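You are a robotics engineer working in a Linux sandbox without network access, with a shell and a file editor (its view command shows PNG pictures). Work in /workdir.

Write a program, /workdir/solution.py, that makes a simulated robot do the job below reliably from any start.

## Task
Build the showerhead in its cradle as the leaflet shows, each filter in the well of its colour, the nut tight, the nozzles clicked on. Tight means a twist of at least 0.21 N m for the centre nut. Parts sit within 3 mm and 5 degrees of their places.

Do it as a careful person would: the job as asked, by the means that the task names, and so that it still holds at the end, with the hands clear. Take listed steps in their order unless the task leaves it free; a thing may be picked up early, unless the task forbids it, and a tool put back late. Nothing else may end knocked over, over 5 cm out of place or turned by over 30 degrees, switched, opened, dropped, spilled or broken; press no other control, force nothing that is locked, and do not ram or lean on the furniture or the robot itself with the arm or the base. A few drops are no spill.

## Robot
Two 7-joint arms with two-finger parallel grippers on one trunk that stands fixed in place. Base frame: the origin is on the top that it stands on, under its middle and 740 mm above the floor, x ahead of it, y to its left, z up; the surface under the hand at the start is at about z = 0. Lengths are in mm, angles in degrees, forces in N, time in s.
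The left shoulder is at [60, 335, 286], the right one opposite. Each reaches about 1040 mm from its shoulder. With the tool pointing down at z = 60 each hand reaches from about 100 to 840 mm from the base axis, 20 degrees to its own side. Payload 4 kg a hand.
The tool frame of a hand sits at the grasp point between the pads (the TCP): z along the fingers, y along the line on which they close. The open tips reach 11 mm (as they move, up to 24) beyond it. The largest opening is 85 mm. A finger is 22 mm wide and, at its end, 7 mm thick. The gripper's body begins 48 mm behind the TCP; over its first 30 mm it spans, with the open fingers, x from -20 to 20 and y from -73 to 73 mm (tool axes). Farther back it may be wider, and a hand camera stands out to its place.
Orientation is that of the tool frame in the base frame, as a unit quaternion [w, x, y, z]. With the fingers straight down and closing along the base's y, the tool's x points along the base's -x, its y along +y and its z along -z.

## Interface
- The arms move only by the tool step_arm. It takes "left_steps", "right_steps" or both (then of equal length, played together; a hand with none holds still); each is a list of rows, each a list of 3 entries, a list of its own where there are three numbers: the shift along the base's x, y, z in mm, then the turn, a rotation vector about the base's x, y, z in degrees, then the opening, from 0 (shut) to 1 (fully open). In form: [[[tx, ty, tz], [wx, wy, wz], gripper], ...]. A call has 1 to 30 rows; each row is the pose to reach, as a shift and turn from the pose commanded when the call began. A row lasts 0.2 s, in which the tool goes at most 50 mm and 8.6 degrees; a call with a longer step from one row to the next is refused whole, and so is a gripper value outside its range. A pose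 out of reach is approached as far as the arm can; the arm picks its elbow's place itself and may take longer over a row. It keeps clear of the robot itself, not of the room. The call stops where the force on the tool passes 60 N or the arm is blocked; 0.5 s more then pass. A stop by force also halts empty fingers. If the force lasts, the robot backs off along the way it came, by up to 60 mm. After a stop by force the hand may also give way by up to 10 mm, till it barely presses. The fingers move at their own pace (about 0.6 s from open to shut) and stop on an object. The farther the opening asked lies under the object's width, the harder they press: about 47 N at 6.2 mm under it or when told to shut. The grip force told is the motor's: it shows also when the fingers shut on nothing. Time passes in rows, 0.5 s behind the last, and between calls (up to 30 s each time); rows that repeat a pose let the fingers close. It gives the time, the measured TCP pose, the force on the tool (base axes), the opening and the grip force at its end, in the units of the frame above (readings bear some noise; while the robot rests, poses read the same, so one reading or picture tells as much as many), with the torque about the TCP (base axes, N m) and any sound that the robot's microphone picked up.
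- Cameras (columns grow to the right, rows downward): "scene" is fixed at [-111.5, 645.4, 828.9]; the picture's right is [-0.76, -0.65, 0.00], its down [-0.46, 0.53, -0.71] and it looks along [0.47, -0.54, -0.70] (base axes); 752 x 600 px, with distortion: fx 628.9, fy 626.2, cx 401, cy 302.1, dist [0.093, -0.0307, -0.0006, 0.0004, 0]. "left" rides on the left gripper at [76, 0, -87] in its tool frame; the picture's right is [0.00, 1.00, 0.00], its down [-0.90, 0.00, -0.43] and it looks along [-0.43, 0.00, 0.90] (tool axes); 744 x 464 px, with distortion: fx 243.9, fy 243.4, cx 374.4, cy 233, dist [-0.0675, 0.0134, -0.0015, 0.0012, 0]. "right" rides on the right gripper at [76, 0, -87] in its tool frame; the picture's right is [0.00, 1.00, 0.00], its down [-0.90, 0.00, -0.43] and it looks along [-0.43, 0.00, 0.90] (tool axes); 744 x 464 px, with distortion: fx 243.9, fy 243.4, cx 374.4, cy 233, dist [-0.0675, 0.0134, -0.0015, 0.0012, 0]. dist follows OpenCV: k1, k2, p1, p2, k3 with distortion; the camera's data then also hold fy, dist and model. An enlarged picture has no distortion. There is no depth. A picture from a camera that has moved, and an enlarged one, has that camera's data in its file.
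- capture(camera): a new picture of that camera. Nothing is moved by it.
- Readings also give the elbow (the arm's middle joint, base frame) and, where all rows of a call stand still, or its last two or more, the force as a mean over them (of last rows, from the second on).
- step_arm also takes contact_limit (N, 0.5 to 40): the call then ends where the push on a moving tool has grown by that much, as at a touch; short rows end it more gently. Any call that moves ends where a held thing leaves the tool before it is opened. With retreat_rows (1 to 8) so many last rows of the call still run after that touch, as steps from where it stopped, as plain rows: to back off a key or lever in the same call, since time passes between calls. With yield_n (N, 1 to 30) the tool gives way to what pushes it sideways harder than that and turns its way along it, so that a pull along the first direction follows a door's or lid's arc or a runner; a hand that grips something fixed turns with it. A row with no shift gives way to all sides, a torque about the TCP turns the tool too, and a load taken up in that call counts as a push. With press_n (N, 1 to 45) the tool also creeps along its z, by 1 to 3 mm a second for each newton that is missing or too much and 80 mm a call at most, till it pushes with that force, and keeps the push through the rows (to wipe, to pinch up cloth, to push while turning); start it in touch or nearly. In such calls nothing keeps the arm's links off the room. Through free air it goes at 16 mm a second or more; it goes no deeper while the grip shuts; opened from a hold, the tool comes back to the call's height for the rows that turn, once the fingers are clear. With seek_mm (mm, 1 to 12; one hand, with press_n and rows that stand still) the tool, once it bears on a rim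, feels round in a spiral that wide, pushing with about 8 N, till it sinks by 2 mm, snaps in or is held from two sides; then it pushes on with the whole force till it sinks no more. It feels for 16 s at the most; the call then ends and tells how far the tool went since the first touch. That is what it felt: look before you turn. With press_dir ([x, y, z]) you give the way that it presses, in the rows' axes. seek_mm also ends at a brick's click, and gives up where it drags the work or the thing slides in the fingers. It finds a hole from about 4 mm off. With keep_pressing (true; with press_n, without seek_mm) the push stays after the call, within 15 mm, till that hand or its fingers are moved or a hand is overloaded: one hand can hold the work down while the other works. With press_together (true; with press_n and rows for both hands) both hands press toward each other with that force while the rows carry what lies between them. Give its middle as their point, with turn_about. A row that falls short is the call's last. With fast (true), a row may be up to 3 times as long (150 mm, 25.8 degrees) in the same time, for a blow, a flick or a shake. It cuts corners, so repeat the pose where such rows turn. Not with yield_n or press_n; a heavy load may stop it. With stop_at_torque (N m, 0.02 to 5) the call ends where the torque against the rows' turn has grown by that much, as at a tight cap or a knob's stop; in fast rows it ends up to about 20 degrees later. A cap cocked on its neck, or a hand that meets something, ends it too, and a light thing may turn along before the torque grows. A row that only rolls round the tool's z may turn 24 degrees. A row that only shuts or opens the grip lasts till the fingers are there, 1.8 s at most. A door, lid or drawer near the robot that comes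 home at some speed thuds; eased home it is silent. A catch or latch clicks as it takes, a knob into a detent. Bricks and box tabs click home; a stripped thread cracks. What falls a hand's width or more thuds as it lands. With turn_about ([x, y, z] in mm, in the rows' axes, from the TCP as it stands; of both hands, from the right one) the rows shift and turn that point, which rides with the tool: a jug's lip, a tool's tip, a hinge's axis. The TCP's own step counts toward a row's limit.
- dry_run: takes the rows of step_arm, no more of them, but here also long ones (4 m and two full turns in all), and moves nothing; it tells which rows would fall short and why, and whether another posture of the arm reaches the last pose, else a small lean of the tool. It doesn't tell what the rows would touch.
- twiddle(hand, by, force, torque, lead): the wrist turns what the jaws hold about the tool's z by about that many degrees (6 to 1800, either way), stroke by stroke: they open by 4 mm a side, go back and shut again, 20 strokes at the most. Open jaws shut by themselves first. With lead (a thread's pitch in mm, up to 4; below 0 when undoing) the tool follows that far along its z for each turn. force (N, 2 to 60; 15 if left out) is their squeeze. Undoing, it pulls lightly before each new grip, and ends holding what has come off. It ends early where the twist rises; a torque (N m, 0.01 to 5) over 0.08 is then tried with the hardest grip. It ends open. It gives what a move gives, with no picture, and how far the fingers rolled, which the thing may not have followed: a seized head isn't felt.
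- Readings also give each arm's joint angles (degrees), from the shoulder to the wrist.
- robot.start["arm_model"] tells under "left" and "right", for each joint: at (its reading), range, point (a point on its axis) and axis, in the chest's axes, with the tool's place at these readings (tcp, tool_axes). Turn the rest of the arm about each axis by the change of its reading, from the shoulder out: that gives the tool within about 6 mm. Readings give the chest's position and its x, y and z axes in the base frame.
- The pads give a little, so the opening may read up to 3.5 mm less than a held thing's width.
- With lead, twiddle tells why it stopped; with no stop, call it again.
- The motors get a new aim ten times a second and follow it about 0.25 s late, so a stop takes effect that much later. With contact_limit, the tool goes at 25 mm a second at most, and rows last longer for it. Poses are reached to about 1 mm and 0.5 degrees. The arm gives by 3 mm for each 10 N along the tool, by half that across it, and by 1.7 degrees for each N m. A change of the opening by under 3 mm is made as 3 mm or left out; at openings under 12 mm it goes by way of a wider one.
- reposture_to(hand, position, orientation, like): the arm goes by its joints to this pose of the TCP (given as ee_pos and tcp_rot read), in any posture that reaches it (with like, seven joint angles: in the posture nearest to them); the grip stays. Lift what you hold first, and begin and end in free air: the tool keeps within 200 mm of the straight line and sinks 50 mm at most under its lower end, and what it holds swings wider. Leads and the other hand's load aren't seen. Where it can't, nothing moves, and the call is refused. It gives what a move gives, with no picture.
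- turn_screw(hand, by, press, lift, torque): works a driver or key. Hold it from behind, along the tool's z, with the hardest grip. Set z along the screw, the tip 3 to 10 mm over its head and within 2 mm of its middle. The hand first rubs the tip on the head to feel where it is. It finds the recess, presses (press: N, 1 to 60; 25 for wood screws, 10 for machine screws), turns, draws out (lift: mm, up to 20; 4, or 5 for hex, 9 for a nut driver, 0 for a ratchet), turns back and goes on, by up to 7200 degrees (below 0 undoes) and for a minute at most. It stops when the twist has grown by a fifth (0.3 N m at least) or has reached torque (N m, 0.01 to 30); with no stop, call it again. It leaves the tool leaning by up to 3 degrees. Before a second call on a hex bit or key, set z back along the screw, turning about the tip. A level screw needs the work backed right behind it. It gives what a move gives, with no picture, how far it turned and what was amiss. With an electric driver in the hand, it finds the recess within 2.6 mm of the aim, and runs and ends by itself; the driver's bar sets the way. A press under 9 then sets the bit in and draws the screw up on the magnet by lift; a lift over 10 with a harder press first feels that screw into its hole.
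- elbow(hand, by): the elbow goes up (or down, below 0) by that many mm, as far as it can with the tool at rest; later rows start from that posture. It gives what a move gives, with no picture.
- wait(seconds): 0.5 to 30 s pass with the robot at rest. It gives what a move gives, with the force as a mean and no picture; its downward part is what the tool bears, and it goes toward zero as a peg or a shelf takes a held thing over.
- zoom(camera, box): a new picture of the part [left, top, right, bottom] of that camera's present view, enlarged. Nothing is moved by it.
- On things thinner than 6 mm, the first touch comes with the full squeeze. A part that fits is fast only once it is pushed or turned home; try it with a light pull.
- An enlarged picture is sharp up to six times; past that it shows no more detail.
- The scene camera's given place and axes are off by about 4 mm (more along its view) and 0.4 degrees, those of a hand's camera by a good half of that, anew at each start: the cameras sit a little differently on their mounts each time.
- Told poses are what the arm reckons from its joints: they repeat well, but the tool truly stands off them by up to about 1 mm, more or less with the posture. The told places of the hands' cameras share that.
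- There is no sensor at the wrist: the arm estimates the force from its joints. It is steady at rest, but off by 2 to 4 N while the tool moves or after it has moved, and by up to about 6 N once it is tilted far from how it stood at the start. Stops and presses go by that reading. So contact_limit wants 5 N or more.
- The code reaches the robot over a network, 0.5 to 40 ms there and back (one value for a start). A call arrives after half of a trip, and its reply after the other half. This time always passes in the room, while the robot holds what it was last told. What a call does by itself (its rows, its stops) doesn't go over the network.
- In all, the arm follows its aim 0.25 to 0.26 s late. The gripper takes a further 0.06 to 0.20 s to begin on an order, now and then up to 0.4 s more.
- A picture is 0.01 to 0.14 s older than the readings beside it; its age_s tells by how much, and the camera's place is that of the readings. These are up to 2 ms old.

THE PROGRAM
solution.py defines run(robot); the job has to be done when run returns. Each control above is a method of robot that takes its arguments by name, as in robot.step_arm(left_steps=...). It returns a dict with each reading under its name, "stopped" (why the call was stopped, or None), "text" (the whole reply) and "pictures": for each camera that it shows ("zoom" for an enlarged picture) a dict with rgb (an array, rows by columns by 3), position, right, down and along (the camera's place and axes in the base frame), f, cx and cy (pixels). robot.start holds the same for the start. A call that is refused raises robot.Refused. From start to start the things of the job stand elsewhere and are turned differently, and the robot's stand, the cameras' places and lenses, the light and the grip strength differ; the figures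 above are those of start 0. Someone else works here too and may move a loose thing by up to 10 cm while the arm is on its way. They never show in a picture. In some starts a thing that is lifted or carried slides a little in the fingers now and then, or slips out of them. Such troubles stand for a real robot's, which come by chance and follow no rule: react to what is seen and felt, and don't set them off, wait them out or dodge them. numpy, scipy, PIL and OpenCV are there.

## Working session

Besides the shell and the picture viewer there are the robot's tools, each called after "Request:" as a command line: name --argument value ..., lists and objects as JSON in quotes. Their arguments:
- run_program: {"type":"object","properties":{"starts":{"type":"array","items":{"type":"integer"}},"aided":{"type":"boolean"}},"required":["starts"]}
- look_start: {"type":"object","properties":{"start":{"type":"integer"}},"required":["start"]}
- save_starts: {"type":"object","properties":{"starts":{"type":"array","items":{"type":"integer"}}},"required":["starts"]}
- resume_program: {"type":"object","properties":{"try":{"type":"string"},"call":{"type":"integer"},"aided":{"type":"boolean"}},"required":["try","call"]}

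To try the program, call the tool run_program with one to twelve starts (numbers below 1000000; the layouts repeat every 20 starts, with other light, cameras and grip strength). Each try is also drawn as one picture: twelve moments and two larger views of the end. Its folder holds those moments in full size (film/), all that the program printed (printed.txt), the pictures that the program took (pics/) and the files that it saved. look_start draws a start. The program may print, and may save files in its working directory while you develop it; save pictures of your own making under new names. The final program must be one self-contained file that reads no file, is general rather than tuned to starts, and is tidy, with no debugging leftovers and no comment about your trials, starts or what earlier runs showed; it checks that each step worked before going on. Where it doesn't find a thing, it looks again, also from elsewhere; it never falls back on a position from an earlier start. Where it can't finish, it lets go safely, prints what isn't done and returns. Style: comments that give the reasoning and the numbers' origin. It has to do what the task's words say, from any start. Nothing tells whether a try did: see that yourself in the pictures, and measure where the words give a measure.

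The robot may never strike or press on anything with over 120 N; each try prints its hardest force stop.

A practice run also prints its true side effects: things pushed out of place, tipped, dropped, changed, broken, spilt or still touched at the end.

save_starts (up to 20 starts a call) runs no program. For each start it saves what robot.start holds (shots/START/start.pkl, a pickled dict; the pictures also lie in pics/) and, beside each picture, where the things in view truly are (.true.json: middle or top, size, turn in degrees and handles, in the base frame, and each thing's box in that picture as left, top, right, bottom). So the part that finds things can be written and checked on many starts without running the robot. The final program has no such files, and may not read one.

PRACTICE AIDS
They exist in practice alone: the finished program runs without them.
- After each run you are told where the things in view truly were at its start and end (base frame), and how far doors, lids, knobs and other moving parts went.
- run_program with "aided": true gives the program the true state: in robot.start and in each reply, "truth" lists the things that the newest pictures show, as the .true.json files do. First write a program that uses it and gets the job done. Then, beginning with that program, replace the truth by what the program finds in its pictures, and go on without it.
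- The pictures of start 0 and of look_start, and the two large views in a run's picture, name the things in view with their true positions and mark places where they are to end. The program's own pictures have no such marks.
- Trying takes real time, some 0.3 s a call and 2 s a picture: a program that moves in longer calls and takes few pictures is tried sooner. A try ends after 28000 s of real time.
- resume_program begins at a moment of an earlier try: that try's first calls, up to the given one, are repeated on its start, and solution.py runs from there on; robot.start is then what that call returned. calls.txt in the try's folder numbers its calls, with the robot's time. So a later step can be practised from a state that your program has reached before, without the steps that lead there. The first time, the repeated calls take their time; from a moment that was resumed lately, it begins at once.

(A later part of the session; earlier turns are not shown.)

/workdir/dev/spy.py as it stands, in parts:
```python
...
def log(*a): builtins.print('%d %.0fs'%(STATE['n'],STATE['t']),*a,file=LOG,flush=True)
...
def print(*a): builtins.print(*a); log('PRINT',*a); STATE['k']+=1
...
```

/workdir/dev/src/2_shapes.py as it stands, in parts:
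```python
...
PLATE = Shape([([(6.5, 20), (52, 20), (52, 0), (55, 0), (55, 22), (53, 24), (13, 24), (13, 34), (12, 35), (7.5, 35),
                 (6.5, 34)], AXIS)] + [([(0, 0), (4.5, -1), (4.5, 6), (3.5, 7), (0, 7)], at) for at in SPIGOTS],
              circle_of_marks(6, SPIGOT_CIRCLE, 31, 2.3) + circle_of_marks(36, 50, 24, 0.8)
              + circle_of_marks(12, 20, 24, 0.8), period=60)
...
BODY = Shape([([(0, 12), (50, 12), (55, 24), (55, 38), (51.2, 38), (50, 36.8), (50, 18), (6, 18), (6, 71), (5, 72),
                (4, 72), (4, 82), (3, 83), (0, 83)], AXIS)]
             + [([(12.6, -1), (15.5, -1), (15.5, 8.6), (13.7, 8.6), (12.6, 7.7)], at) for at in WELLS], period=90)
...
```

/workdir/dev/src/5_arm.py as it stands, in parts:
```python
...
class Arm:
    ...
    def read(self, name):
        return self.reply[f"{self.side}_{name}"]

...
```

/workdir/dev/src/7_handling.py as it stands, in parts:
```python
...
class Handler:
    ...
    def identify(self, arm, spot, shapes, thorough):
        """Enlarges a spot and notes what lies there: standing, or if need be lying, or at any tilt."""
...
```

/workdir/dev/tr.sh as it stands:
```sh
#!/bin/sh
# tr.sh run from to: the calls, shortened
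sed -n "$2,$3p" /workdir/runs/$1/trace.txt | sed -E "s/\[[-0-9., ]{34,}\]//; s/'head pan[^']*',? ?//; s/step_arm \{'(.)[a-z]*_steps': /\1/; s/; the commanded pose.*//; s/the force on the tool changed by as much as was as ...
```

Request:
run_program --starts '[260,261,264,265,266,267,269,270,272,275,277,278]'

```text
start 260: the program ran to its end; ended at 1118 s after 868 calls; force stops 0; side effects: none; picture: runs/026_start260/film.png
truly, at the start (base frame, mm): post seal middle [246.0, 312.0, 12.0], turned -158.0 degrees; cotton filter middle [390.0, -132.0, 12.0], turned -128.0 degrees; carbon filter middle [338.0, 111.0, 12.0], turned -18.0 degrees; citrus filter middle [520.0, 209.0, 12.0], turned -79.0 degrees; mineral filter middle [181.0, -24.0, 12.0], turned 118.0 degrees; diffuser disc middle [381.0, 330.0, 8.0], turned -148.0 degrees; spray plate middle [531.0, -248.0, 18.0], turned -110.0 degrees; nozzle middle [86.0, 73.0, 8.0], turned -61.0 degrees; nozzle middle [198.0, -293.0, 8.0], turned 38.0 degrees; nozzle middle [255.0, -156.0, 8.0], turned 69.0 degrees; nozzle middle [369.0, -237.0, 8.0], turned -164.0 degrees; nozzle middle [256.0, -109.0, 8.0], turned 107.0 degrees; nozzle middle [349.0, -191.0, 8.0], turned 140.0 degrees; centre nut middle [419.0, 153.0, 8.0], turned 113.0 degrees; showerhead body middle [394.0, 0.0, 48.0], turned -90.0 degrees; shower leaflet middle [666.0, 306.0, 133.0], turned -95.0 degrees
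truly, at the end (base frame, mm): spray plate middle [320.0, -1.0, 55.0], turned -90.0 degrees; nozzle middle [289.0, -18.0, 70.0], turned 136.0 degrees; nozzle middle [320.0, -37.0, 70.0], turned 33.0 degrees; nozzle middle [320.0, 35.0, 70.0], turned 49.0 degrees; nozzle middle [351.0, -19.0, 70.0], turned -104.0 degrees; nozzle middle [351.0, 17.0, 70.0], turned 87.0 degrees; nozzle middle [289.0, 18.0, 70.0], turned -101.0 degrees; centre nut middle [320.0, 0.0, 81.0], turned 109.0 degrees
post seal: the post seal is no longer where it was; trying again
cotton filter: injected drop; trying again
mineral filter: injected drop; trying again
nozzle: injected drop; trying again
nozzle: no hand can get to the showerhead; trying again
nozzle: no hand can get to the showerhead; trying again
nozzle: no hand can get to the showerhead; trying again
nozzle: no hand can get to the showerhead; trying again
nozzle: no hand can get to the showerhead; trying again
nozzle: no hand can get to the showerhead; trying again
nozzle: no hand can get to a free spot on the table; trying again
nozzle: injected drop; trying again
The showerhead is built.

start 261: the program ran to its end; ended at 1104 s after 595 calls; force stops 1, the hardest at 76 N; side effects: spray jet4 is still touched; picture: runs/026_start261/film.png
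truly, at the start (base frame, mm): post seal middle [312.0, 310.0, 12.0], turned -6.0 degrees; cotton filter middle [145.0, 159.0, 12.0], turned -29.0 degrees; carbon filter middle [301.0, 238.0, 12.0], turned 152.0 degrees; citrus filter middle [192.0, 247.0, 12.0], turned -36.0 degrees; mineral filter middle [312.0, 155.0, 12.0], turned 78.0 degrees; diffuser disc middle [283.0, 454.0, 8.0], turned 101.0 degrees; spray plate middle [390.0, -246.0, 18.0], turned 88.0 degrees; nozzle middle [134.0, 24.0, 8.0], turned 34.0 degrees; nozzle middle [349.0, -133.0, 8.0], turned 131.0 degrees; nozzle middle [204.0, -156.0, 8.0], turned 148.0 degrees; nozzle middle [199.0, -84.0, 8.0], turned -153.0 degrees; nozzle middle [262.0, -150.0, 8.0], turned -176.0 degrees; nozzle middle [351.0, -339.0, 8.0], turned -83.0 degrees; centre nut middle [198.0, 41.0, 8.0], turned 81.0 degrees; showerhead body middle [394.0, 0.0, 48.0], turned -90.0 degrees; shower leaflet middle [537.0, 356.0, 133.0], turned -93.0 degrees
truly, at the end (base frame, mm): spray plate middle [194.0, 16.0, 44.0], turned -134.0 degrees; nozzle middle [159.0, 25.0, 58.0], turned -19.0 degrees; nozzle middle [308.0, -79.0, 10.0], turned 69.0 degrees; nozzle middle [204.0, -156.0, 8.0], turned 148.0 degrees; nozzle middle [184.0, 51.0, 58.0], turned 40.0 degrees; nozzle middle [258.0, -386.0, 316.0], turned -85.0 degrees; nozzle middle [351.0, -339.0, 8.0], turned -83.0 degrees; centre nut middle [193.0, 17.0, 69.0], turned 86.0 degrees; shower leaflet middle [537.0, 356.0, 133.0], turned -93.0 degrees; showerhead body middle [211.0, 89.0, 36.0], turned -14.0 degrees
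diffuser disc: injected drop; trying again
nozzle: injected drop; trying again
nozzle: injected drop; trying again
nozzle: the showerhead cannot be made out; trying again
Stopped, because the nozzle cannot be set down. Not fitted: nozzle, nozzle, nozzle.

start 264: the program ran to its end; ended at 955 s after 637 calls; force stops 0; side effects: none; picture: runs/026_start264/film.png
truly, at the start (base frame, mm): post seal middle [247.0, -63.0, 12.0], turned -13.0 degrees; cotton filter middle [229.0, 243.0, 12.0], turned 110.0 degrees; carbon filter middle [305.0, 284.0, 12.0], turned 53.0 degrees; citrus filter middle [162.0, 149.0, 12.0], turned 20.0 degrees; mineral filter middle [139.0, 274.0, 12.0], turned 93.0 degrees; diffuser disc middle [221.0, 462.0, 8.0], turned -157.0 degrees; spray plate middle [441.0, -141.0, 18.0], turned -81.0 degrees; nozzle middle [103.0, -31.0, 8.0], turned -33.0 degrees; nozzle middle [136.0, -127.0, 8.0], turned -135.0 degrees; nozzle middle [386.0, -4.0, 8.0], turned -62.0 degrees; nozzle middle [231.0, -190.0, 8.0], turned 112.0 degrees; nozzle middle [62.0, -149.0, 8.0], turned -30.0 degrees; centre nut middle [364.0, 250.0, 8.0], turned 168.0 degrees; showerhead body middle [344.0, 100.0, 48.0], turned -90.0 degrees; shower leaflet middle [637.0, 353.0, 133.0], turned -82.0 degrees; hose clips box middle [710.0, -430.0, 35.0], turned -86.0 degrees
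truly, at the end (base frame, mm): spray plate middle [271.0, 100.0, 55.0], turned -30.0 degrees; nozzle middle [271.0, 136.0, 70.0], turned 88.0 degrees; nozzle middle [240.0, 118.0, 70.0], turned -111.0 degrees; nozzle middle [240.0, 82.0, 70.0], turned 58.0 degrees; nozzle middle [302.0, 117.0, 70.0], turned 17.0 degrees; nozzle middle [271.0, 64.0, 70.0], turned 86.0 degrees; nozzle middle [302.0, 81.0, 70.0], turned 31.0 degrees; centre nut middle [271.0, 100.0, 81.0], turned 102.0 degrees; showerhead body middle [345.0, 100.0, 48.0], turned -90.0 degrees
carbon filter: the carbon filter is no longer where it was; trying again
carbon filter: injected drop; trying again
spray plate: stopped in row 5 (left hand): the held thing left the tool; the commanded pose is now the measured one; trying again
nozzle: stopped in row 11 (left hand): the held thing left the tool; the commanded pose is now the measured one; trying again
The showerhead is built.

start 265: the program ran to its end; ended at 998 s after 634 calls; force stops 0; side effects: none; picture: runs/026_start265/film.png
truly, at the start (base frame, mm): post seal middle [237.0, 296.0, 12.0], turned -100.0 degrees; cotton filter middle [285.0, 224.0, 12.0], turned -118.0 degrees; carbon filter middle [88.0, 191.0, 12.0], turned -34.0 degrees; citrus filter middle [117.0, 113.0, 12.0], turned -164.0 degrees; mineral filter middle [141.0, 336.0, 12.0], turned 141.0 degrees; diffuser disc middle [387.0, 362.0, 8.0], turned -65.0 degrees; spray plate middle [304.0, -80.0, 18.0], turned 118.0 degrees; nozzle middle [334.0, -245.0, 8.0], turned -23.0 degrees; nozzle middle [199.0, -59.0, 8.0], turned 53.0 degrees; nozzle middle [439.0, 15.0, 8.0], turned -7.0 degrees; nozzle middle [117.0, 4.0, 8.0], turned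 112.0 degrees; nozzle middle [188.0, 2.0, 8.0], turned 16.0 degrees; nozzle middle [355.0, 223.0, 8.0], turned -25.0 degrees; centre nut middle [407.0, 266.0, 8.0], turned 169.0 degrees; shower leaflet middle [613.0, 401.0, 133.0], turned -100.0 degrees; showerhead body middle [344.0, 100.0, 48.0], turned -90.0 degrees
truly, at the end (base frame, mm): spray plate middle [270.0, 99.0, 55.0], turned 79.0 degrees; nozzle middle [297.0, 76.0, 70.0], turned 41.0 degrees; nozzle middle [263.0, 64.0, 70.0], turned 121.0 degrees; nozzle middle [243.0, 123.0, 71.0], turned 36.0 degrees; nozzle middle [236.0, 87.0, 70.0], turned 131.0 degrees; nozzle middle [304.0, 111.0, 70.0], turned 139.0 degrees; nozzle middle [277.0, 135.0, 70.0], turned -124.0 degrees; centre nut middle [270.0, 100.0, 81.0], turned -66.0 degrees; showerhead body middle [344.0, 99.0, 48.0], turned -90.0 degrees; shower leaflet middle [613.0, 401.0, 133.0], turned -100.0 degrees
carbon filter: injected drop; trying again
diffuser disc: the diffuser disc is no longer where it was; trying again
diffuser disc: injected drop; trying again
centre nut: injected drop; trying again
centre nut: the centre nut was not reached (no clear way for the left hand); trying again
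nozzle: injected drop; trying again
The showerhead is built.

start 266: the program ran to its end; ended at 739 s after 492 calls; force stops 0; side effects: none; picture: runs/026_start266/film.png
truly, at the start (base frame, mm): post seal middle [323.0, 253.0, 12.0], turned 149.0 degrees; cotton filter middle [218.0, 163.0, 12.0], turned -136.0 degrees; carbon filter middle [115.0, 277.0, 12.0], turned -93.0 degrees; citrus filter middle [143.0, -1.0, 12.0], turned 80.0 degrees; diffuser disc middle [325.0, 157.0, 8.0], turned -78.0 degrees; spray plate middle [236.0, -288.0, 18.0], turned 0.0 degrees; nozzle middle [258.0, 266.0, 8.0], turned 62.0 degrees; nozzle middle [432.0, -237.0, 8.0], turned 154.0 degrees; nozzle middle [222.0, -165.0, 8.0], turned 62.0 degrees; nozzle middle [445.0, 39.0, 8.0], turned -28.0 degrees; nozzle middle [376.0, -189.0, 8.0], turned -54.0 degrees; centre nut middle [334.0, 52.0, 8.0], turned -133.0 degrees; shower leaflet middle [523.0, 304.0, 133.0], turned -86.0 degrees; showerhead body middle [344.0, -50.0, 48.0], turned -90.0 degrees
truly, at the end (base frame, mm): post seal middle [270.0, -50.0, 30.0], turned 135.0 degrees; cotton filter middle [291.0, -72.0, 30.0], turned -77.0 degrees; carbon filter middle [292.0, -27.0, 30.0], turned -99.0 degrees; citrus filter middle [247.0, -27.0, 30.0], turned -11.0 degrees; mineral filter middle [246.0, -72.0, 30.0], turned 31.0 degrees; diffuser disc middle [270.0, -49.0, 50.0], turned -139.0 degrees; spray plate middle [270.0, -50.0, 55.0], turned -30.0 degrees; nozzle middle [301.0, -68.0, 70.0], turned -41.0 degrees; nozzle middle [238.0, -68.0, 70.0], turned -79.0 degrees; nozzle middle [269.0, -86.0, 70.0], turned -132.0 degrees; nozzle middle [301.0, -32.0, 70.0], turned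 -25.0 degrees; nozzle middle [270.0, -14.0, 70.0], turned -37.0 degrees; nozzle middle [238.0, -31.0, 70.0], turned 13.0 degrees; centre nut middle [269.0, -49.0, 81.0], turned -166.0 degrees; shower leaflet middle [523.0, 304.0, 133.0], turned -86.0 degrees
mineral filter: injected drop; trying again
The showerhead is built.

start 267: the program ran to its end; ended at 297 s after 194 calls; force stops 0; side effects: none; picture: runs/026_start267/film.png
truly, at the start (base frame, mm): post seal middle [339.0, 369.0, 12.0], turned -75.0 degrees; cotton filter middle [398.0, 517.0, 12.0], turned -107.0 degrees; carbon filter middle [330.0, 266.0, 12.0], turned -124.0 degrees; citrus filter middle [423.0, 441.0, 12.0], turned 22.0 degrees; mineral filter middle [434.0, 346.0, 12.0], turned 124.0 degrees; diffuser disc middle [473.0, 239.0, 8.0], turned 149.0 degrees; spray plate middle [29.0, 174.0, 18.0], turned 160.0 degrees; nozzle middle [240.0, 308.0, 8.0], turned 34.0 degrees; nozzle middle [82.0, -63.0, 8.0], turned -128.0 degrees; nozzle middle [266.0, 279.0, 8.0], turned 125.0 degrees; nozzle middle [197.0, -113.0, 8.0], turned 40.0 degrees; nozzle middle [130.0, -202.0, 8.0], turned 167.0 degrees; nozzle middle [171.0, 193.0, 8.0], turned -127.0 degrees; centre nut middle [218.0, -47.0, 8.0], turned 83.0 degrees; showerhead body middle [350.0, 75.0, 48.0], turned -135.0 degrees; shower leaflet middle [725.0, 184.0, 133.0], turned -140.0 degrees
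truly, at the end (base frame, mm): post seal middle [371.0, 219.0, 10.0], turned 140.0 degrees; carbon filter middle [330.0, 266.0, 12.0], turned -124.0 degrees; citrus filter middle [423.0, 441.0, 12.0], turned 22.0 degrees; mineral filter middle [434.0, 346.0, 12.0], turned 124.0 degrees; diffuser disc middle [473.0, 239.0, 8.0], turned 149.0 degrees; spray plate middle [29.0, 174.0, 18.0], turned 160.0 degrees; nozzle middle [240.0, 308.0, 8.0], turned 34.0 degrees; nozzle middle [82.0, -63.0, 8.0], turned -128.0 degrees; nozzle middle [266.0, 279.0, 8.0], turned 125.0 degrees; nozzle middle [197.0, -113.0, 8.0], turned 40.0 degrees; nozzle middle [130.0, -202.0, 8.0], turned 167.0 degrees; nozzle middle [171.0, 193.0, 8.0], turned -127.0 degrees; centre nut middle [218.0, -47.0, 8.0], turned 83.0 degrees; hose clips box middle [234.0, -559.0, 35.0], turned -131.0 degrees; showerhead body middle [350.0, 75.0, 48.0], turned -135.0 degrees
post seal: injected drop; trying again
post seal: the post seal is no longer where it was; trying again
post seal: the post seal is no longer where it was; trying again
post seal: the post seal is no longer where it was; trying again
post seal: the post seal is no longer where it was; trying again
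post seal: the post seal is no longer where it was; trying again
post seal: the post seal is no longer where it was; trying again
post seal: the post seal is no longer where it was; trying again
post seal: the post seal is no longer where it was; trying again
post seal: the post seal is no longer where it was; trying again
post seal: the post seal is no longer where it was; trying again
Stopped, because the post seal would not go onto its seat. Not fitted: post seal, cotton filter, carbon filter, citrus filter, mineral filter, diffuser disc, spray plate, centre nut, nozzle, nozzle, nozzle, nozzle, nozzle, nozzle.

start 269: the program ran to its end; ended at 1243 s after 877 calls; force stops 0; side effects: none; picture: runs/026_start269/film.png
truly, at the start (base frame, mm): post seal middle [253.0, 448.0, 12.0], turned -102.0 degrees; cotton filter middle [240.0, 165.0, 12.0], turned -16.0 degrees; carbon filter middle [330.0, 215.0, 12.0], turned 80.0 degrees; citrus filter middle [119.0, 125.0, 12.0], turned -34.0 degrees; mineral filter middle [310.0, 143.0, 12.0], turned -85.0 degrees; diffuser disc middle [194.0, 266.0, 8.0], turned -98.0 degrees; spray plate middle [420.0, -243.0, 18.0], turned 68.0 degrees; nozzle middle [291.0, -264.0, 8.0], turned 51.0 degrees; nozzle middle [227.0, -218.0, 8.0], turned 29.0 degrees; nozzle middle [489.0, -85.0, 8.0], turned -113.0 degrees; nozzle middle [244.0, -345.0, 8.0], turned 160.0 degrees; nozzle middle [63.0, -165.0, 8.0], turned -178.0 degrees; nozzle middle [183.0, -169.0, 8.0], turned -23.0 degrees; centre nut middle [338.0, -71.0, 8.0], turned -7.0 degrees; shower leaflet middle [591.0, 368.0, 133.0], turned -88.0 degrees; showerhead body middle [344.0, 50.0, 48.0], turned -90.0 degrees
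truly, at the end (base frame, mm): spray plate middle [270.0, 51.0, 56.0], turned 150.0 degrees; nozzle middle [238.0, 33.0, 70.0], turned 75.0 degrees; nozzle middle [239.0, 69.0, 70.0], turned 104.0 degrees; nozzle middle [270.0, 87.0, 71.0], turned 142.0 degrees; nozzle middle [269.0, 15.0, 70.0], turned -87.0 degrees; nozzle middle [301.0, 32.0, 70.0], turned 101.0 degrees; nozzle middle [301.0, 68.0, 70.0], turned 70.0 degrees; centre nut middle [269.0, 50.0, 81.0], turned -21.0 degrees; shower leaflet middle [591.0, 368.0, 133.0], turned -88.0 degrees
post seal: the post seal is no longer where it was; trying again
post seal: injected drop; trying again
post seal: the post seal was not reached (the left arm fell short); trying again
post seal: the left arm fell short; trying again
carbon filter: injected drop; trying again
diffuser disc: injected drop; trying again
spray plate: injected drop; trying again
nozzle: injected drop; trying again
nozzle: the left arm fell short; trying again
nozzle: no hand can get to a free spot on the table; trying again
The showerhead is built.

start 270: the program ran to its end; ended at 833 s after 562 calls; force stops 0; side effects: none; picture: runs/026_start270/film.png
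truly, at the start (base frame, mm): post seal middle [430.0, -62.0, 12.0], turned 32.0 degrees; cotton filter middle [275.0, 292.0, 12.0], turned -64.0 degrees; carbon filter middle [147.0, 305.0, 12.0], turned -134.0 degrees; citrus filter middle [166.0, 51.0, 12.0], turned -150.0 degrees; mineral filter middle [357.0, 248.0, 12.0], turned 111.0 degrees; diffuser disc middle [303.0, 454.0, 8.0], turned -93.0 degrees; spray plate middle [373.0, -252.0, 18.0], turned -35.0 degrees; nozzle middle [219.0, 247.0, 8.0], turned -73.0 degrees; nozzle middle [124.0, -275.0, 8.0], turned 13.0 degrees; nozzle middle [474.0, -2.0, 8.0], turned -122.0 degrees; nozzle middle [284.0, -65.0, 8.0], turned -37.0 degrees; nozzle middle [190.0, -196.0, 8.0], turned 60.0 degrees; nozzle middle [290.0, 14.0, 8.0], turned 6.0 degrees; centre nut middle [224.0, 126.0, 8.0], turned 141.0 degrees; showerhead body middle [394.0, 100.0, 48.0], turned -90.0 degrees; shower leaflet middle [569.0, 440.0, 133.0], turned -93.0 degrees
truly, at the end (base frame, mm): post seal middle [319.0, 99.0, 30.0], turned 56.0 degrees; cotton filter middle [342.0, 77.0, 30.0], turned -108.0 degrees; citrus filter middle [297.0, 121.0, 30.0], turned -87.0 degrees; spray plate middle [319.0, 100.0, 55.0], turned 31.0 degrees; nozzle middle [287.0, 117.0, 70.0], turned -168.0 degrees; nozzle middle [350.0, 82.0, 70.0], turned 58.0 degrees; nozzle middle [318.0, 136.0, 70.0], turned -95.0 degrees; nozzle middle [288.0, 81.0, 70.0], turned -40.0 degrees; nozzle middle [320.0, 64.0, 70.0], turned 52.0 degrees; nozzle middle [350.0, 118.0, 70.0], turned -42.0 degrees; centre nut middle [319.0, 99.0, 81.0], turned 128.0 degrees; shower leaflet middle [569.0, 440.0, 133.0], turned -93.0 degrees; showerhead body middle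 [394.0, 100.0, 48.0], turned -90.0 degrees
post seal: the post seal was not between the fingers; trying again
nozzle: injected drop; trying again
The showerhead is built.

start 272: the program ran to its end; ended at 443 s after 290 calls; force stops 0; side effects: none; picture: runs/026_start272/film.png
truly, at the start (base frame, mm): post seal middle [311.0, 311.0, 12.0], turned 18.0 degrees; cotton filter middle [485.0, 225.0, 12.0], turned -108.0 degrees; carbon filter middle [191.0, -61.0, 12.0], turned 46.0 degrees; citrus filter middle [87.0, 99.0, 12.0], turned -62.0 degrees; mineral filter middle [479.0, 99.0, 12.0], turned 76.0 degrees; diffuser disc middle [344.0, 120.0, 8.0], turned -86.0 degrees; spray plate middle [383.0, -276.0, 18.0], turned -172.0 degrees; nozzle middle [549.0, -261.0, 8.0], turned -65.0 degrees; nozzle middle [357.0, 29.0, 8.0], turned -107.0 degrees; nozzle middle [293.0, -231.0, 8.0], turned -88.0 degrees; nozzle middle [412.0, -493.0, 8.0], turned -94.0 degrees; nozzle middle [177.0, -396.0, 8.0], turned 42.0 degrees; nozzle middle [499.0, 14.0, 8.0], turned 102.0 degrees; centre nut middle [233.0, 23.0, 8.0], turned -126.0 degrees; shower leaflet middle [682.0, 188.0, 133.0], turned -102.0 degrees; showerhead body middle [394.0, -100.0, 48.0], turned -90.0 degrees
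truly, at the end (base frame, mm): post seal middle [321.0, -99.0, 30.0], turned -50.0 degrees; cotton filter middle [344.0, -122.0, 30.0], turned 162.0 degrees; carbon filter middle [341.0, -77.0, 34.0], turned -162.0 degrees; citrus filter middle [87.0, 99.0, 12.0], turned -62.0 degrees; mineral filter middle [479.0, 99.0, 12.0], turned 76.0 degrees; diffuser disc middle [344.0, 120.0, 8.0], turned -86.0 degrees; spray plate middle [383.0, -276.0, 18.0], turned -172.0 degrees; nozzle middle [549.0, -261.0, 8.0], turned -65.0 degrees; nozzle middle [357.0, 29.0, 8.0], turned -107.0 degrees; nozzle middle [293.0, -231.0, 8.0], turned -88.0 degrees; nozzle middle [412.0, -493.0, 8.0], turned -94.0 degrees; nozzle middle [177.0, -396.0, 8.0], turned 42.0 degrees; nozzle middle [499.0, 14.0, 8.0], turned 102.0 degrees; centre nut middle [233.0, 23.0, 8.0], turned -126.0 degrees; showerhead body middle [395.0, -100.0, 48.0], turned -91.0 degrees
post seal: the post seal was not between the fingers; trying again
carbon filter: injected drop; trying again
carbon filter: a finger met something beside the carbon filter; trying again
carbon filter: a finger met something beside the carbon filter; trying again
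carbon filter: a finger met something beside the carbon filter; trying again
carbon filter: a finger met something beside the carbon filter; trying again
carbon filter: a finger met something beside the carbon filter; trying again
carbon filter: a finger met something beside the carbon filter; trying again
carbon filter: a finger met something beside the carbon filter; trying again
carbon filter: a finger met something beside the carbon filter; trying again
carbon filter: the right arm fell short; trying again
carbon filter: the right arm fell short; trying again
carbon filter: a finger met something beside the carbon filter; trying again
Stopped, because the carbon filter would not go onto its seat. Not fitted: carbon filter, citrus filter, mineral filter, diffuser disc, spray plate, centre nut, nozzle, nozzle, nozzle, nozzle, nozzle, nozzle.

start 275: the program ran to its end; ended at 627 s after 361 calls; force stops 6, the hardest at 98 N; side effects: spray face is still touched; spray jet1 is still touched; picture: runs/026_start275/film.png
truly, at the start (base frame, mm): post seal middle [272.0, 387.0, 12.0], turned 57.0 degrees; cotton filter middle [465.0, 405.0, 12.0], turned 12.0 degrees; carbon filter middle [471.0, 308.0, 12.0], turned 124.0 degrees; citrus filter middle [408.0, 463.0, 12.0], turned 44.0 degrees; mineral filter middle [412.0, 561.0, 12.0], turned 78.0 degrees; diffuser disc middle [643.0, 382.0, 8.0], turned -158.0 degrees; spray plate middle [245.0, -118.0, 18.0], turned 18.0 degrees; nozzle middle [402.0, -29.0, 8.0], turned 94.0 degrees; nozzle middle [496.0, 213.0, 8.0], turned 11.0 degrees; nozzle middle [188.0, 205.0, 8.0], turned 139.0 degrees; nozzle middle [388.0, 35.0, 8.0], turned -25.0 degrees; nozzle middle [219.0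, 131.0, 8.0], turned -76.0 degrees; nozzle middle [531.0, 243.0, 8.0], turned 14.0 degrees; centre nut middle [309.0, 344.0, 8.0], turned -101.0 degrees; showerhead body middle [420.0, 145.0, 48.0], turned -135.0 degrees
truly, at the end (base frame, mm): spray plate middle [222.0, 396.0, 295.0], turned -15.0 degrees; nozzle middle [402.0, -29.0, 8.0], turned 94.0 degrees; nozzle middle [256.0, 386.0, 312.0], turned -41.0 degrees; nozzle middle [188.0, 205.0, 8.0], turned 139.0 degrees; nozzle middle [389.0, 32.0, 8.0], turned -23.0 degrees; nozzle middle [209.0, 139.0, 8.0], turned -67.0 degrees; nozzle middle [564.0, 298.0, 10.0], turned -98.0 degrees; centre nut middle [221.0, 395.0, 321.0], turned -141.0 degrees; showerhead body middle [275.0, 342.0, 290.0], turned -135.0 degrees; hose clips box middle [304.0, -488.0, 35.0], turned -131.0 degrees
nozzle: injected drop; trying again
nozzle: the showerhead cannot be made out; trying again
Stopped, because the nozzle cannot be set down. Not fitted: nozzle, nozzle, nozzle, nozzle, nozzle.

start 277: the program ran to its end; ended at 848 s after 560 calls; force stops 0; side effects: none; picture: runs/026_start277/film.png
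truly, at the start (base frame, mm): post seal middle [232.0, 175.0, 12.0], turned 158.0 degrees; cotton filter middle [142.0, -160.0, 12.0], turned 17.0 degrees; carbon filter middle [224.0, 27.0, 12.0], turned 161.0 degrees; citrus filter middle [139.0, 256.0, 12.0], turned -107.0 degrees; mineral filter middle [309.0, 213.0, 12.0], turned -102.0 degrees; diffuser disc middle [353.0, 81.0, 8.0], turned -87.0 degrees; spray plate middle [441.0, -413.0, 18.0], turned 73.0 degrees; nozzle middle [282.0, -360.0, 8.0], turned 120.0 degrees; nozzle middle [155.0, -63.0, 8.0], turned 175.0 degrees; nozzle middle [309.0, -209.0, 8.0], turned -29.0 degrees; nozzle middle [426.0, -235.0, 8.0], turned 16.0 degrees; nozzle middle [471.0, -231.0, 8.0], turned 46.0 degrees; nozzle middle [234.0, -243.0, 8.0], turned 84.0 degrees; centre nut middle [171.0, 75.0, 8.0], turned 3.0 degrees; shower leaflet middle [668.0, 182.0, 133.0], turned -98.0 degrees; showerhead body middle [394.0, -100.0, 48.0], turned -90.0 degrees
truly, at the end (base frame, mm): spray plate middle [319.0, -99.0, 55.0], turned -91.0 degrees; nozzle middle [350.0, -118.0, 70.0], turned 95.0 degrees; nozzle middle [288.0, -81.0, 70.0], turned -130.0 degrees; nozzle middle [351.0, -82.0, 70.0], turned -63.0 degrees; nozzle middle [320.0, -63.0, 70.0], turned 87.0 degrees; nozzle middle [319.0, -135.0, 70.0], turned 126.0 degrees; nozzle middle [288.0, -117.0, 70.0], turned 67.0 degrees; centre nut middle [319.0, -100.0, 81.0], turned -42.0 degrees; showerhead body middle [394.0, -100.0, 48.0], turned -90.0 degrees
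carbon filter: injected drop; trying again
citrus filter: stopped in row 4 (left hand): the held thing left the tool; the commanded pose is now the measured one; trying again
mineral filter: injected drop; trying again
spray plate: injected drop; trying again
nozzle: injected drop; trying again
The showerhead is built.

start 278: the program ran to its end; ended at 1099 s after 696 calls; force stops 1, the hardest at 60 N; side effects: none; picture: runs/026_start278/film.png
truly, at the start (base frame, mm): post seal middle [55.0, 189.0, 12.0], turned -157.0 degrees; cotton filter middle [271.0, 412.0, 12.0], turned 143.0 degrees; carbon filter middle [369.0, 250.0, 12.0], turned -168.0 degrees; citrus filter middle [145.0, 9.0, 12.0], turned -99.0 degrees; mineral filter middle [149.0, 146.0, 12.0], turned -58.0 degrees; diffuser disc middle [374.0, 339.0, 8.0], turned -173.0 degrees; spray plate middle [462.0, -75.0, 18.0], turned 160.0 degrees; nozzle middle [114.0, 198.0, 8.0], turned -99.0 degrees; nozzle middle [261.0, 318.0, 8.0], turned 143.0 degrees; nozzle middle [302.0, -199.0, 8.0], turned -76.0 degrees; nozzle middle [305.0, -9.0, 8.0], turned 93.0 degrees; nozzle middle [295.0, -73.0, 8.0], turned -20.0 degrees; nozzle middle [103.0, 133.0, 8.0], turned -94.0 degrees; centre nut middle [218.0, 244.0, 8.0], turned -55.0 degrees; shower leaflet middle [579.0, 440.0, 133.0], turned -84.0 degrees; showerhead body middle [344.0, 150.0, 48.0], turned -90.0 degrees
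truly, at the end (base frame, mm): post seal middle [269.0, 151.0, 30.0], turned 161.0 degrees; cotton filter middle [291.0, 128.0, 30.0], turned 83.0 degrees; carbon filter middle [292.0, 173.0, 30.0], turned 131.0 degrees; citrus filter middle [247.0, 174.0, 30.0], turned 5.0 degrees; mineral filter middle [247.0, 128.0, 30.0], turned -120.0 degrees; diffuser disc middle [269.0, 151.0, 50.0], turned 56.0 degrees; spray plate middle [269.0, 151.0, 56.0], turned 150.0 degrees; nozzle middle [238.0, 169.0, 70.0], turned -2.0 degrees; nozzle middle [269.0, 187.0, 70.0], turned -132.0 degrees; nozzle middle [300.0, 133.0, 70.0], turned 29.0 degrees; nozzle middle [300.0, 169.0, 70.0], turned 61.0 degrees; nozzle middle [268.0, 115.0, 70.0], turned 58.0 degrees; nozzle middle [237.0, 133.0, 70.0], turned -148.0 degrees; centre nut middle [269.0, 151.0, 81.0], turned -83.0 degrees; showerhead body middle [344.0, 150.0, 48.0], turned -91.0 degrees; shower leaflet middle [579.0, 440.0, 133.0], turned -84.0 degrees
post seal: the post seal is no longer where it was; trying again
post seal: no hand can get to the showerhead; trying again
post seal: the post seal has slipped out of the fingers; trying again
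post seal: the post seal has missed its seat; trying again
post seal: the showerhead cannot be made out; trying again
post seal: the post seal has slipped out of the fingers; trying again
post seal: the post seal has slipped out of the fingers; trying again
post seal: the post seal does not go home; trying again
The showerhead is built.
```

```bash
cd /workdir; cat > dev/f.sh <<'E'
#!/bin/sh
# f.sh run from to : filtered log
awk -v a=$2 -v b=$3 '$1>=a&&$1<=b' /workdir/runs/$1/log.txt | grep -vE "colour|setback in|recover|search|look_over|elbow|identify.*q 0.[0-5]${4:+|$4}" | sed -E 's/^([0-9]+) [0-9]+s +/\1 /; s/fit s[0-9]+ //; s/ +\([0-9.]+s\)//; s/  +/ /g; s/stopped in row.*changed/C/; s/; trying again//' | cut -c1-${W:-125}
E
chmod +x dev/f.sh; grep -h "INJECT noz\|cannot be made" runs/026_start261/log.txt runs/026_start275/log.txt | cut -c1-70; dev/f.sh 026_start275 318 345 | tail -12; grep -E "PLATE|BODY" runs/026_start265/log.txt | sed -E 's/^([0-9]+) [0-9]+s +/\1 /; s/fit s[0-9]+ //; s/ +\([0-9.]+s\)//; s/  +/ /g' | grep -v identify | cut -c1-110 | head -22
```

```text
301 521s INJECT nozzle row 3 of 6 [309. -81.  85.]
471 902s INJECT nozzle row 8 of 10 [267.   7. 114.]
577 1085s   setback in insert the showerhead cannot be made out
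577 1085s PRINT nozzle: the showerhead cannot be made out; trying agai
320 557s INJECT nozzle row 8 of 14 [419. 196. 102.]
344 610s   setback in insert the showerhead cannot be made out
344 610s PRINT nozzle: the showerhead cannot be made out; trying again
335 chose it left cost 22.3 pinch 0 tilt 0 head 0 open 38 [402. 191. 89.] failed 0
336 look_closely NOZZLE [402. 190.6 62.1] tilt 0.2 yaw -43.0 q 0.97
336 look_closely NOZZLE [402. 190.5 75.6] tilt 179.8 yaw -14.6 q 0.63
338 touch 10 [402.2, 190.1, 89.1] 38.4
340 insert nozzle
342 chose the showerhead left cost 1.5 pinch 0 tilt 0 head 45 open 0 [393. 225. 89.] failed 0
343 measure_grip NOZZLE [325.2 158. 123. ] tilt 0.3 yaw 1.7 q 0.75 grip [ 0.1 -0. 27. ] swing -0.4
344 measure_carrier PLATE [368.2 194.8 36.6] tilt 0.0 yaw -12.2 q 0.14
344 measure_carrier PLATE [368.1 192.7 35.3] tilt 0.0 yaw -17.4 q 0.14
344 PRINT nozzle: the showerhead cannot be made out
345 measure_grip NOZZLE [325.4 157.9 122.8] tilt 0.4 yaw 1.6 q 0.75 grip [ 0. -0. 27.1] swing -0.4
345 set_down
40 measure_carrier BODY [270.4 99.1 -0.3] tilt 0.2 yaw -0.1 q 0.83
92 measure_carrier BODY [270.1 99.6 -0.6] tilt 0.2 yaw -0.2 q 0.80
128 measure_carrier BODY [271. 99.2 -0.5] tilt 0.3 yaw -0.1 q 0.74
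164 measure_carrier BODY [270.3 99.5 0.9] tilt 0.2 yaw 0.0 q 0.80
180 measure_carrier BODY [270.3 99.1 0.8] tilt 0.2 yaw 0.2 q 0.79
226 measure_carrier BODY [270.9 98.5 -0.6] tilt 0.3 yaw 0.0 q 0.75
270 measure_carrier BODY [270.2 98. -0.6] tilt 0.3 yaw 0.6 q 0.78
280 look_closely PLATE [303.9 -81.5 -0.1] tilt 0.3 yaw -1.9 q 0.74
287 measure_grip PLATE [361.6 127.3 100. ] tilt 0.1 yaw -29.1 q 0.71 grip [-1.1 -0.1 49.8] swing -0.1
288 measure_carrier BODY [270.1 98.1 -0.3] tilt 0.3 yaw 0.6 q 0.83
290 measure_grip PLATE [269.5 97.7 94.5] tilt 0.4 yaw -29.5 q 0.71 grip [-1.1 -0.1 49.8] swing -0.1
295 check PLATE [270. 97.5 37.9] tilt 0.3 yaw 30.6 q 0.73
356 measure_carrier PLATE [270.2 97.9 37.8] tilt 0.2 yaw 30.6 q 0.69
405 measure_carrier PLATE [270.3 100.3 38. ] tilt 0.0 yaw 18.6 q 0.65
434 measure_carrier PLATE [270.4 99.6 37.5] tilt 0.0 yaw 18.7 q 0.68
462 measure_carrier PLATE [270.6 99.8 37.5] tilt 0.0 yaw 18.8 q 0.70
506 measure_carrier PLATE [270.1 99.2 38. ] tilt 0.0 yaw 19.0 q 0.64
535 measure_carrier PLATE [270.1 99.1 38.1] tilt 0.0 yaw 19.1 q 0.65
613 measure_carrier PLATE [270.3 99.7 37.9] tilt 0.1 yaw 19.1 q 0.69
```

```bash
cd /workdir; dev/f.sh 026_start265 354 400; echo; dev/f.sh 026_start261 471 577 "measure_grip|touch" | tail -14
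```

```text
354 chose the showerhead left cost 0.5 pinch 0 tilt 0 head -18 open 0 [270. 98. 100.] failed 0
355 measure_grip NUT [270.2 97.3 95. ] tilt 0.3 yaw -55.2 q 0.79 grip [ 0.1 0. 27.4] swing -0.4
356 measure_carrier PLATE [270.2 97.9 37.8] tilt 0.2 yaw 30.6 q 0.69
358 touch 8 C [270.8, 98.5, 108.3] 27.6
358 screw_home centre nut centre nut
359 twiddle None 540.0 [271.4, 99.1, 110.5] [0.0, -0.05, -0.12]
361 check NUT [271.1 99. 79.2] tilt 0.7 yaw 59.6 q 0.85
363 twiddle None 540.0 [270.5, 100.1, 104.6] [-0.18, -0.03, -0.09]
365 check NUT [270.7 99.4 76.9] tilt 0.4 yaw 63.3 q 0.81
367 twiddle None 540.0 [271.1, 100.1, 102.2] [-0.05, 0.0, -0.05]
369 check NUT [270.9 100. 75. ] tilt 0.7 yaw 72.0 q 0.80
371 twiddle None 540.0 [270.7, 100.5, 100.2] [0.12, -0.09, 0.01]
373 check NUT [270.7 100. 73.2] tilt 0.4 yaw 71.7 q 0.81
375 twiddle the twist at the wrist rose to the torque asked for 179.0 [271.5, 101.2, 99.7] [-0.03, 0.06, -0.05]
377 check NUT [270.3 100. 72.7] tilt 0.2 yaw 69.0 q 0.85
392 twist_on 14 calls 0.47
393 fill nozzle
393 take nozzle
396 chose it left cost 0.4 pinch 0 tilt 0 head 270 open 38 [188. 1. 27.] failed 0
397 look_closely NOZZLE [188. 1.5 -0.2] tilt 0.1 yaw 15.9 q 0.91
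397 look_closely NOZZLE [187.9 1.5 13.3] tilt 180.0 yaw -4.4 q 0.49
399 touch 10 [188.0, 2.0, 26.6] 37.2

555 check NOZZLE [289.4 17.6 62.6] tilt 0.5 yaw 77.8 q 0.91
555 fill nozzle
558 chose a place to look from right cost 1.0 pinch 0 tilt 0 head 0 open 85 [229. 30. 190.] failed 0
564 chose a place to look from right cost 0.7 pinch 0 tilt 0 head 45 open 85 [180. 42. 250.] failed 0
566 identify NOZZLE [289.4 17.1 62.1] tilt 0.5 yaw 17.8 q 0.89
566 take nozzle
568 chose it right cost 21.6 pinch 0 tilt 0 head 0 open 38 [289. 17. 89.] failed 0
569 look_closely NOZZLE [289.3 17.8 62.5] tilt 0.6 yaw 17.9 q 0.90
569 look_closely NOZZLE [289.4 17.7 75.9] tilt 179.2 yaw 43.6 q 0.60
573 insert nozzle
575 chose the showerhead right cost 0.6 pinch 0 tilt 0 head 30 open 0 [289. -18. 89.] failed 0
577 measure_carrier PLATE [323.6 -1.4 39.4] tilt 0.0 yaw 27.8 q 0.17
577 measure_carrier PLATE [308.5 5.2 39.4] tilt 0.0 yaw 31.0 q 0.16
577 PRINT nozzle: the showerhead cannot be made out
```

```bash
cd /workdir; cat > dev/nut.py <<'E'
import re,sys,glob
for d in sorted(x for a in sys.argv[1:] for x in glob.glob('/workdir/runs/%s*'%a)):
    t=open(d+'/log.txt').read()
    if 'screw_home' not in t: continue
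    a,b=t.split('screw_home',1)
    y0=re.findall(r'measure_carrier PLATE.*yaw (\S+)',a)[-1]; y1=re.findall(r'measure_carrier PLATE.*yaw (\S+)',b)[:1]; yb=re.findall(r'measure_carrier BODY.*yaw (\S+)',a)[-1]
    sl=re.findall(r'press \d+ calls; off goal \[.* (\S+) *\] peak',a.split('fill cotton')[0])[-1:]
    w=lambda x:(x+30)%60-30
    if y1: print(d[-12:].replace('_start',' '),'before %.1f drag %.1f'%(w(float(y0)-float(yb)-30),w(float(y1[0])-float(y0))),'seal',*sl,*['%s:%s'%x for x in re.findall(r'twist_on (\d+) calls (\S+)',b)],'|',*re.findall(r'asked for (\d+)',b))
E
python3 dev/nut.py 022 025 026 | paste - - | column -t -s$'\t'; W=150 dev/tr.sh 026_start265 375 375; grep -o '"\?twiddle.*' runs/026_start265/trace.txt | tail -1 | cut -c150-600
```

```text
375 twiddle {'hand': 'left', 'by': 540, 'force': 20, 'torque': 0.32, 'lead': 1.25} -> 701.0 [271.5, 101.2, 99.7] [-0.4, 0.9, 0.6] 41.6 0.0  ['fingers 
 -90.8, 126.8, -60.3, 69.0, 12.2] ['fingers rolled: 179.0', 'strokes: 4', 'stopped: the twist at the wrist rose to the torque asked for']bash: column: command not found
```

```bash
cd /workdir; python3 dev/nut.py 022 025 026
```

```text
022 232 before -0.2 drag -0.5 seal 3.7 8:0.21 13:0.51 | 2
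022 233 before 0.0 drag 3.2 seal 3.6 13:0.28 | 2
022 234 before 0.4 drag -1.2 seal 4.2 7:0.3 | 2
022 236 before 0.4 drag -0.1 seal 3.4 7:0.43 | 2
022 237 before 0.2 drag -0.4 seal 4.1 14:0.44 | 2
022 238 before 0.0 drag -3.0 seal 3.4 9:0.4 | 2
022 239 before 0.1 drag -0.2 seal 3.4 14:0.37 | 2
022 243 before 0.0 drag -0.7 seal 4.1 6:0.39 | 2
022 245 before 0.0 drag -0.8 seal 3.3 7:0.27 14:0.39 | 500
022 247 before -0.2 drag -1.4 seal 4.2 5:0.11 6:0.4 | 2
022 249 before -0.1 drag -0.8 seal 3.6 9:0.23 7:0.48 | 2
025 260 before -0.1 drag -1.1 seal 3.2 14:0.26 7:0.29 | 2
025 262 before 0.1 drag -0.3 seal 3.6 9:0.24 12:0.37 | 2
025 263 before 0.2 drag -1.3 seal 3. 7:0.51 | 2
025 268 before -0.1 drag -0.1 seal 3.1 14:0.29 | 1
025 273 before -0.1 drag -1.0 seal 3.2 14:0.21 11:0.43 | 2
025 275 before 0.0 drag -0.9 seal 3.2 12:0.26 11:0.38 | 2
025 277 before 0.2 drag 0.0 seal 3. 6:0.45 | 8
025 279 before 0.0 drag -0.5 seal 3.2 10:0.26 8:0.4 | 1
026 260 before -0.2 drag -0.2 seal 3.2 6:0.2 14:0.23 8:0.53 | 2 2
026 261 before -0.1 drag -0.2 seal 3.4 14:0.3 | 2
026 264 before 0.2 drag -0.8 seal 3.1 14:0.12 9:0.25 6:0.41 | 2 2
026 265 before 0.0 drag -12.0 seal 3.1 14:0.47 | 179
026 266 before -0.1 drag 0.0 seal 3.3 6:0.32 | 2
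026 269 before -0.1 drag -0.7 seal 3.4 7:0.35 | 2
026 270 before 0.5 drag -0.3 seal 3. 14:0.28 | 2
026 275 before 0.1 drag 0.4 seal 2.9 14:0.24 6:0.25 9:0.31 | 2 1
026 277 before -0.1 drag -1.2 seal 3.2 6:0.27 14:0.28 | 2
026 278 before 0.1 drag -0.1 seal 4.1 14:0.32 | 2
```

```bash
cd /workdir; dev/f.sh 026_start267 45 110 "take|touch" | sed -n '/INJECT/,$p' | head -16; echo; dev/f.sh 026_start272 100 200 "take" | sed -n '/INJECT/,$p' | head -16; echo;  dev/f.sh 026_start260 380 700 "take|touch|look_cl" | grep -B4 -A4 -m1 "get to the showerhead"
```

```text
47 INJECT post seal row 5 of 9 [315. 231. 80.]
48 HEARD thud
49 PRINT post seal: injected drop
52 chose a place to look from left cost 1.7 pinch 0 tilt 0 head -45 open 85 [281. 225. 190.] failed 0
57 identify SEAL [355.4 183.6 11.2] tilt 90.0 yaw -30.8 q 0.70
57 identify SEAL [338.6 200.6 11.5] tilt 89.4 yaw 41.2 q 0.73
63 chose a place to look from left cost 1.7 pinch 0 tilt 0 head -45 open 85 [221. 265. 250.] failed 0
67 identify SEAL [341.8 182.6 -5.5] tilt 94.2 yaw 44.4 q 0.69
69 identify SEAL [355.2 183.4 11.2] tilt 90.1 yaw -45.7 q 0.74
71 chose it left cost 77.1 pinch 66 tilt 0 head 44 open 42 [351. 196. 30.] failed 0
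72 look_closely SEAL [338.8 200.5 11. ] tilt 90.0 yaw -42.1 q 0.80
72 look_closely SEAL [343.9 186.4 15.1] tilt 92.1 yaw -132.8 q 0.31
78 insert post seal
78 set_down
80 chose a free spot on the table left cost 43.4 pinch 0 tilt 0 head -40 open 23 [375. 216. 30.] failed 0
81 measure_grip SEAL [375.2 230.9 18.8] tilt 90.2 yaw 64.2 q 0.75 grip [ -8.8 -11.9 23.3] swing 94.8

151 INJECT carbon filter row 8 of 16 [298. -73. 88.]
153 PRINT carbon filter: injected drop
156 chose a place to look from left cost 0.7 pinch 0 tilt 0 head 270 open 85 [313. -34. 190.] failed 0
158 identify FILTER [298.3 -79. 54.1] tilt 12.0 yaw -45.3 q 0.62
161 identify FILTER [483.1 -88.9 37. ] tilt 88.7 yaw -6.0 q 0.70
163 identify FILTER [350.3 -77.2 27.4] tilt 55.4 yaw -156.7 q 0.80
167 chose it left cost 106.1 pinch 30 tilt 29 head 200 open 42 [330. -71. 56.] failed 0
168 look_closely FILTER [350.6 -77.8 27. ] tilt 55.4 yaw -157.8 q 0.87
168 look_closely FILTER [338.7 -66.2 24.6] tilt 56.4 yaw -44.7 q 0.25
170 touch 10 C [326.6, -68.8, 67.1] 42.4
170 PRINT carbon filter: a finger met something beside the carbon filter
175 chose it left cost 108.3 pinch 24 tilt 41 head 174 open 42 [324. -80. 52.] failed 0
176 look_closely FILTER [349.9 -77.6 26.7] tilt 55.0 yaw -158.8 q 0.77
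176 look_closely FILTER [347.7 -72. 20.7] tilt 52.2 yaw -96.1 q 0.27
178 touch 10 C [308.6, -86.0, 69.0] 42.4
178 PRINT carbon filter: a finger met something beside the carbon filter

461 measure_grip NOZZLE [ 317.1 -206.3 22.1] tilt 91.4 yaw 49.4 q 0.56 grip [ 6.5 -0. 17.2] swing -136.5
461 measure_grip NOZZLE [ 319.2 -208.1 23.1] tilt 94.5 yaw 48.1 q 0.62 grip [ 7.7 0. 14.5] swing -139.6
469 chose it right cost 1.6 pinch 0 tilt 0 head 0 open 38 [ 369. -235. 27.] failed 0
474 insert nozzle
492 PRINT nozzle: no hand can get to the showerhead
494 measure_grip NOZZLE [ 368.7 -237.2 42. ] tilt 0.2 yaw 15.9 q 0.74 grip [-0.1 0. 27.1] swing 0.1
494 set_down
497 chose a free spot on the table right cost 1.2 pinch 0 tilt 0 head 20 open 0 [ 410. -200. 27.] failed 0
498 measure_grip NOZZLE [ 410.3 -200.1 11.7] tilt 0.2 yaw 35.5 q 0.78 grip [-0. 0.1 27. ] swing -0.0
```

```bash
cd /workdir; dev/f.sh 026_start278 44 300 "take|identify|place to look" | sed '/fill cotton/q' | awk '!($2=="measure_grip" && seen[$1]++>1)' | cut -c1-110 | head -64
```

```text
46 chose it right cost 19.9 pinch 0 tilt 0 head 150 open 40 [ 55. 190. 36.] failed 0
47 look_closely SEAL [ 54.2 195.9 -1.3] tilt 0.1 yaw -12.0 q 0.10
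47 PRINT post seal: the post seal is no longer where it was
63 chose it right cost 23.1 pinch 0 tilt 0 head 120 open 40 [ -9. 192. 36.] failed 0
64 look_closely SEAL [-10. 193. 0.8] tilt 0.3 yaw 2.5 q 0.90
66 touch 10 [-9.8, 193.4, 35.3] 39.8
70 insert post seal
70 PRINT post seal: no hand can get to the showerhead
72 measure_grip SEAL [ -8.3 190.6 41.1] tilt 1.4 yaw 13.1 q 0.71 grip [-3.3 0.1 37.3] swing 1.5
72 measure_grip SEAL [ -9.7 192.8 43.5] tilt 0.5 yaw 3.2 q 0.89 grip [-0.7 0.1 34.9] swing -0.3
72 set_down
75 chose a free spot on the table right cost 0.2 pinch 0 tilt 0 head 80 open 21 [210. 21. 35.] failed 0
76 measure_grip SEAL [209. 17.1 9.1] tilt 1.8 yaw -53.0 q 0.82 grip [-3.4 0.1 37.3] swing 1.6
76 measure_grip SEAL [209.5 19.7 11.6] tilt 0.3 yaw -38.4 q 0.90 grip [-0.7 0.1 34.9] swing -0.3
77 touch 7 [210.0, 20.3, 35.0] 21.1
81 chose it right cost 0.1 pinch 0 tilt 0 head 75 open 40 [210. 20. 36.] failed 0
82 look_closely SEAL [210.2 20.7 0.7] tilt 0.4 yaw -30.5 q 0.90
84 touch 10 [209.8, 20.3, 35.9] 40.2
90 insert post seal
92 chose the showerhead right cost 12.8 pinch 0 tilt 0 head 67 open 21 [270. 150. 53.] failed 0
93 measure_grip SEAL [268.5 152.4 96.4] tilt 0.5 yaw -31.3 q 0.48 grip [ 0.9 -1.4 33.3] swing 0.1
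93 measure_grip SEAL [268.7 150.4 93.7] tilt 0.5 yaw -33.8 q 0.50 grip [-0.9 -0.4 36. ] swing -0.8
94 measure_carrier BODY [270.3 151.8 0.3] tilt 0.4 yaw 0.0 q 0.83
96 touch 8 C [271.7, 155.0, 116.6] 20.7
97 PRINT post seal: the post seal has slipped out of the fingers
103 chose the showerhead right cost 0.3 pinch 0 tilt 0 head 67 open 30 [270. 152. 149.] failed 0
103 push_home post seal post seal
104 check SEAL [272.4 155.9 69.5] tilt 2.3 yaw 33.4 q 0.51
104 check SEAL [271.5 158. 68.2] tilt 5.9 yaw 31.4 q 0.40
104 check SEAL [269.7 156.6 68.6] tilt 6.1 yaw 40.4 q 0.43
104 check SEAL [270.3 154.2 68.7] tilt 7.2 yaw 36.6 q 0.53
104 check SEAL [272.1 152.8 68.4] tilt 8.6 yaw 30.0 q 0.56
104 check SEAL [273.7 154.5 69.7] tilt 7.1 yaw 16.9 q 0.54
104 check SEAL [273.5 157.1 68.4] tilt 5.2 yaw 32.4 q 0.45
104 check SEAL [269.4 156. 62.1] tilt 14.6 yaw 35.6 q 0.36
104 check SEAL [267.6 155.7 62.4] tilt 14.7 yaw 29.6 q 0.37
104 check SEAL [267.1 157.4 69.3] tilt 13.3 yaw 46.2 q 0.40
104 check SEAL [267.1 154.7 69. ] tilt 13.5 yaw 42.4 q 0.49
104 check SEAL [268.2 153. 70.4] tilt 14.7 yaw 38.9 q 0.63
104 check SEAL [269. 150.5 69.3] tilt 17.3 yaw 30.1 q 0.79
104 PRINT post seal: the post seal has missed its seat
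106 chose it right cost 8.0 pinch 0 tilt 17 head 63 open 40 [274. 160. 104.] failed 0
107 look_closely SEAL [270.4 151.1 69.3] tilt 15.1 yaw 28.5 q 0.93
109 touch 10 [273.3, 160.3, 103.5] 39.8
113 insert post seal
115 chose the showerhead right cost 13.5 pinch 0 tilt 0 head 67 open 21 [270. 152. 54.] failed 0
116 measure_grip SEAL [270.2 150.3 93.9] tilt 3.3 yaw 32.5 q 0.90 grip [-1.4 0.2 36.3] swing 3.4
116 measure_grip SEAL [270.9 152.2 95.9] tilt 2.0 yaw 38.8 q 0.82 grip [ 0.6 0.1 34.3] swing 2.0
117 measure_carrier BODY [264.7 150.1 1.6] tilt 0.1 yaw 2.6 q 0.42
117 measure_carrier BODY [264.1 149. 0.4] tilt 0.1 yaw 4.0 q 0.43
117 PRINT post seal: the showerhead cannot be made out
118 measure_grip SEAL [270.1 150.3 94.2] tilt 3.4 yaw 31.5 q 0.90 grip [-1.5 0.2 36.4] swing 3.4
118 measure_grip SEAL [270.9 152.3 96.2] tilt 2.0 yaw 33.0 q 0.82 grip [ 0.6 0.2 34.3] swing 2.1
118 set_down
120 chose a free spot on the table right cost 0.1 pinch 0 tilt 3 head 60 open 21 [230. 19. 36.] failed 0
141 chose it right cost 7.3 pinch 0 tilt 15 head 56 open 40 [245. 104. 125.] failed 0
142 look_closely SEAL [248.6 95.1 89.1] tilt 15.6 yaw 144.8 q 0.85
144 touch 10 [244.6, 103.9, 123.9] 39.8
148 insert post seal
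150 chose the showerhead right cost 13.7 pinch 0 tilt 0 head 67 open 21 [270. 152. 54.] failed 0
150 PRINT post seal: the post seal has slipped out of the fingers
162 chose it right cost 6.7 pinch 0 tilt 12 head 48 open 40 [260. 135. 119.] failed 0
163 look_closely SEAL [262.1 127.3 83.7] tilt 12.1 yaw 85.3 q 0.87
165 touch 10 [259.7, 134.5, 118.9] 39.8
```

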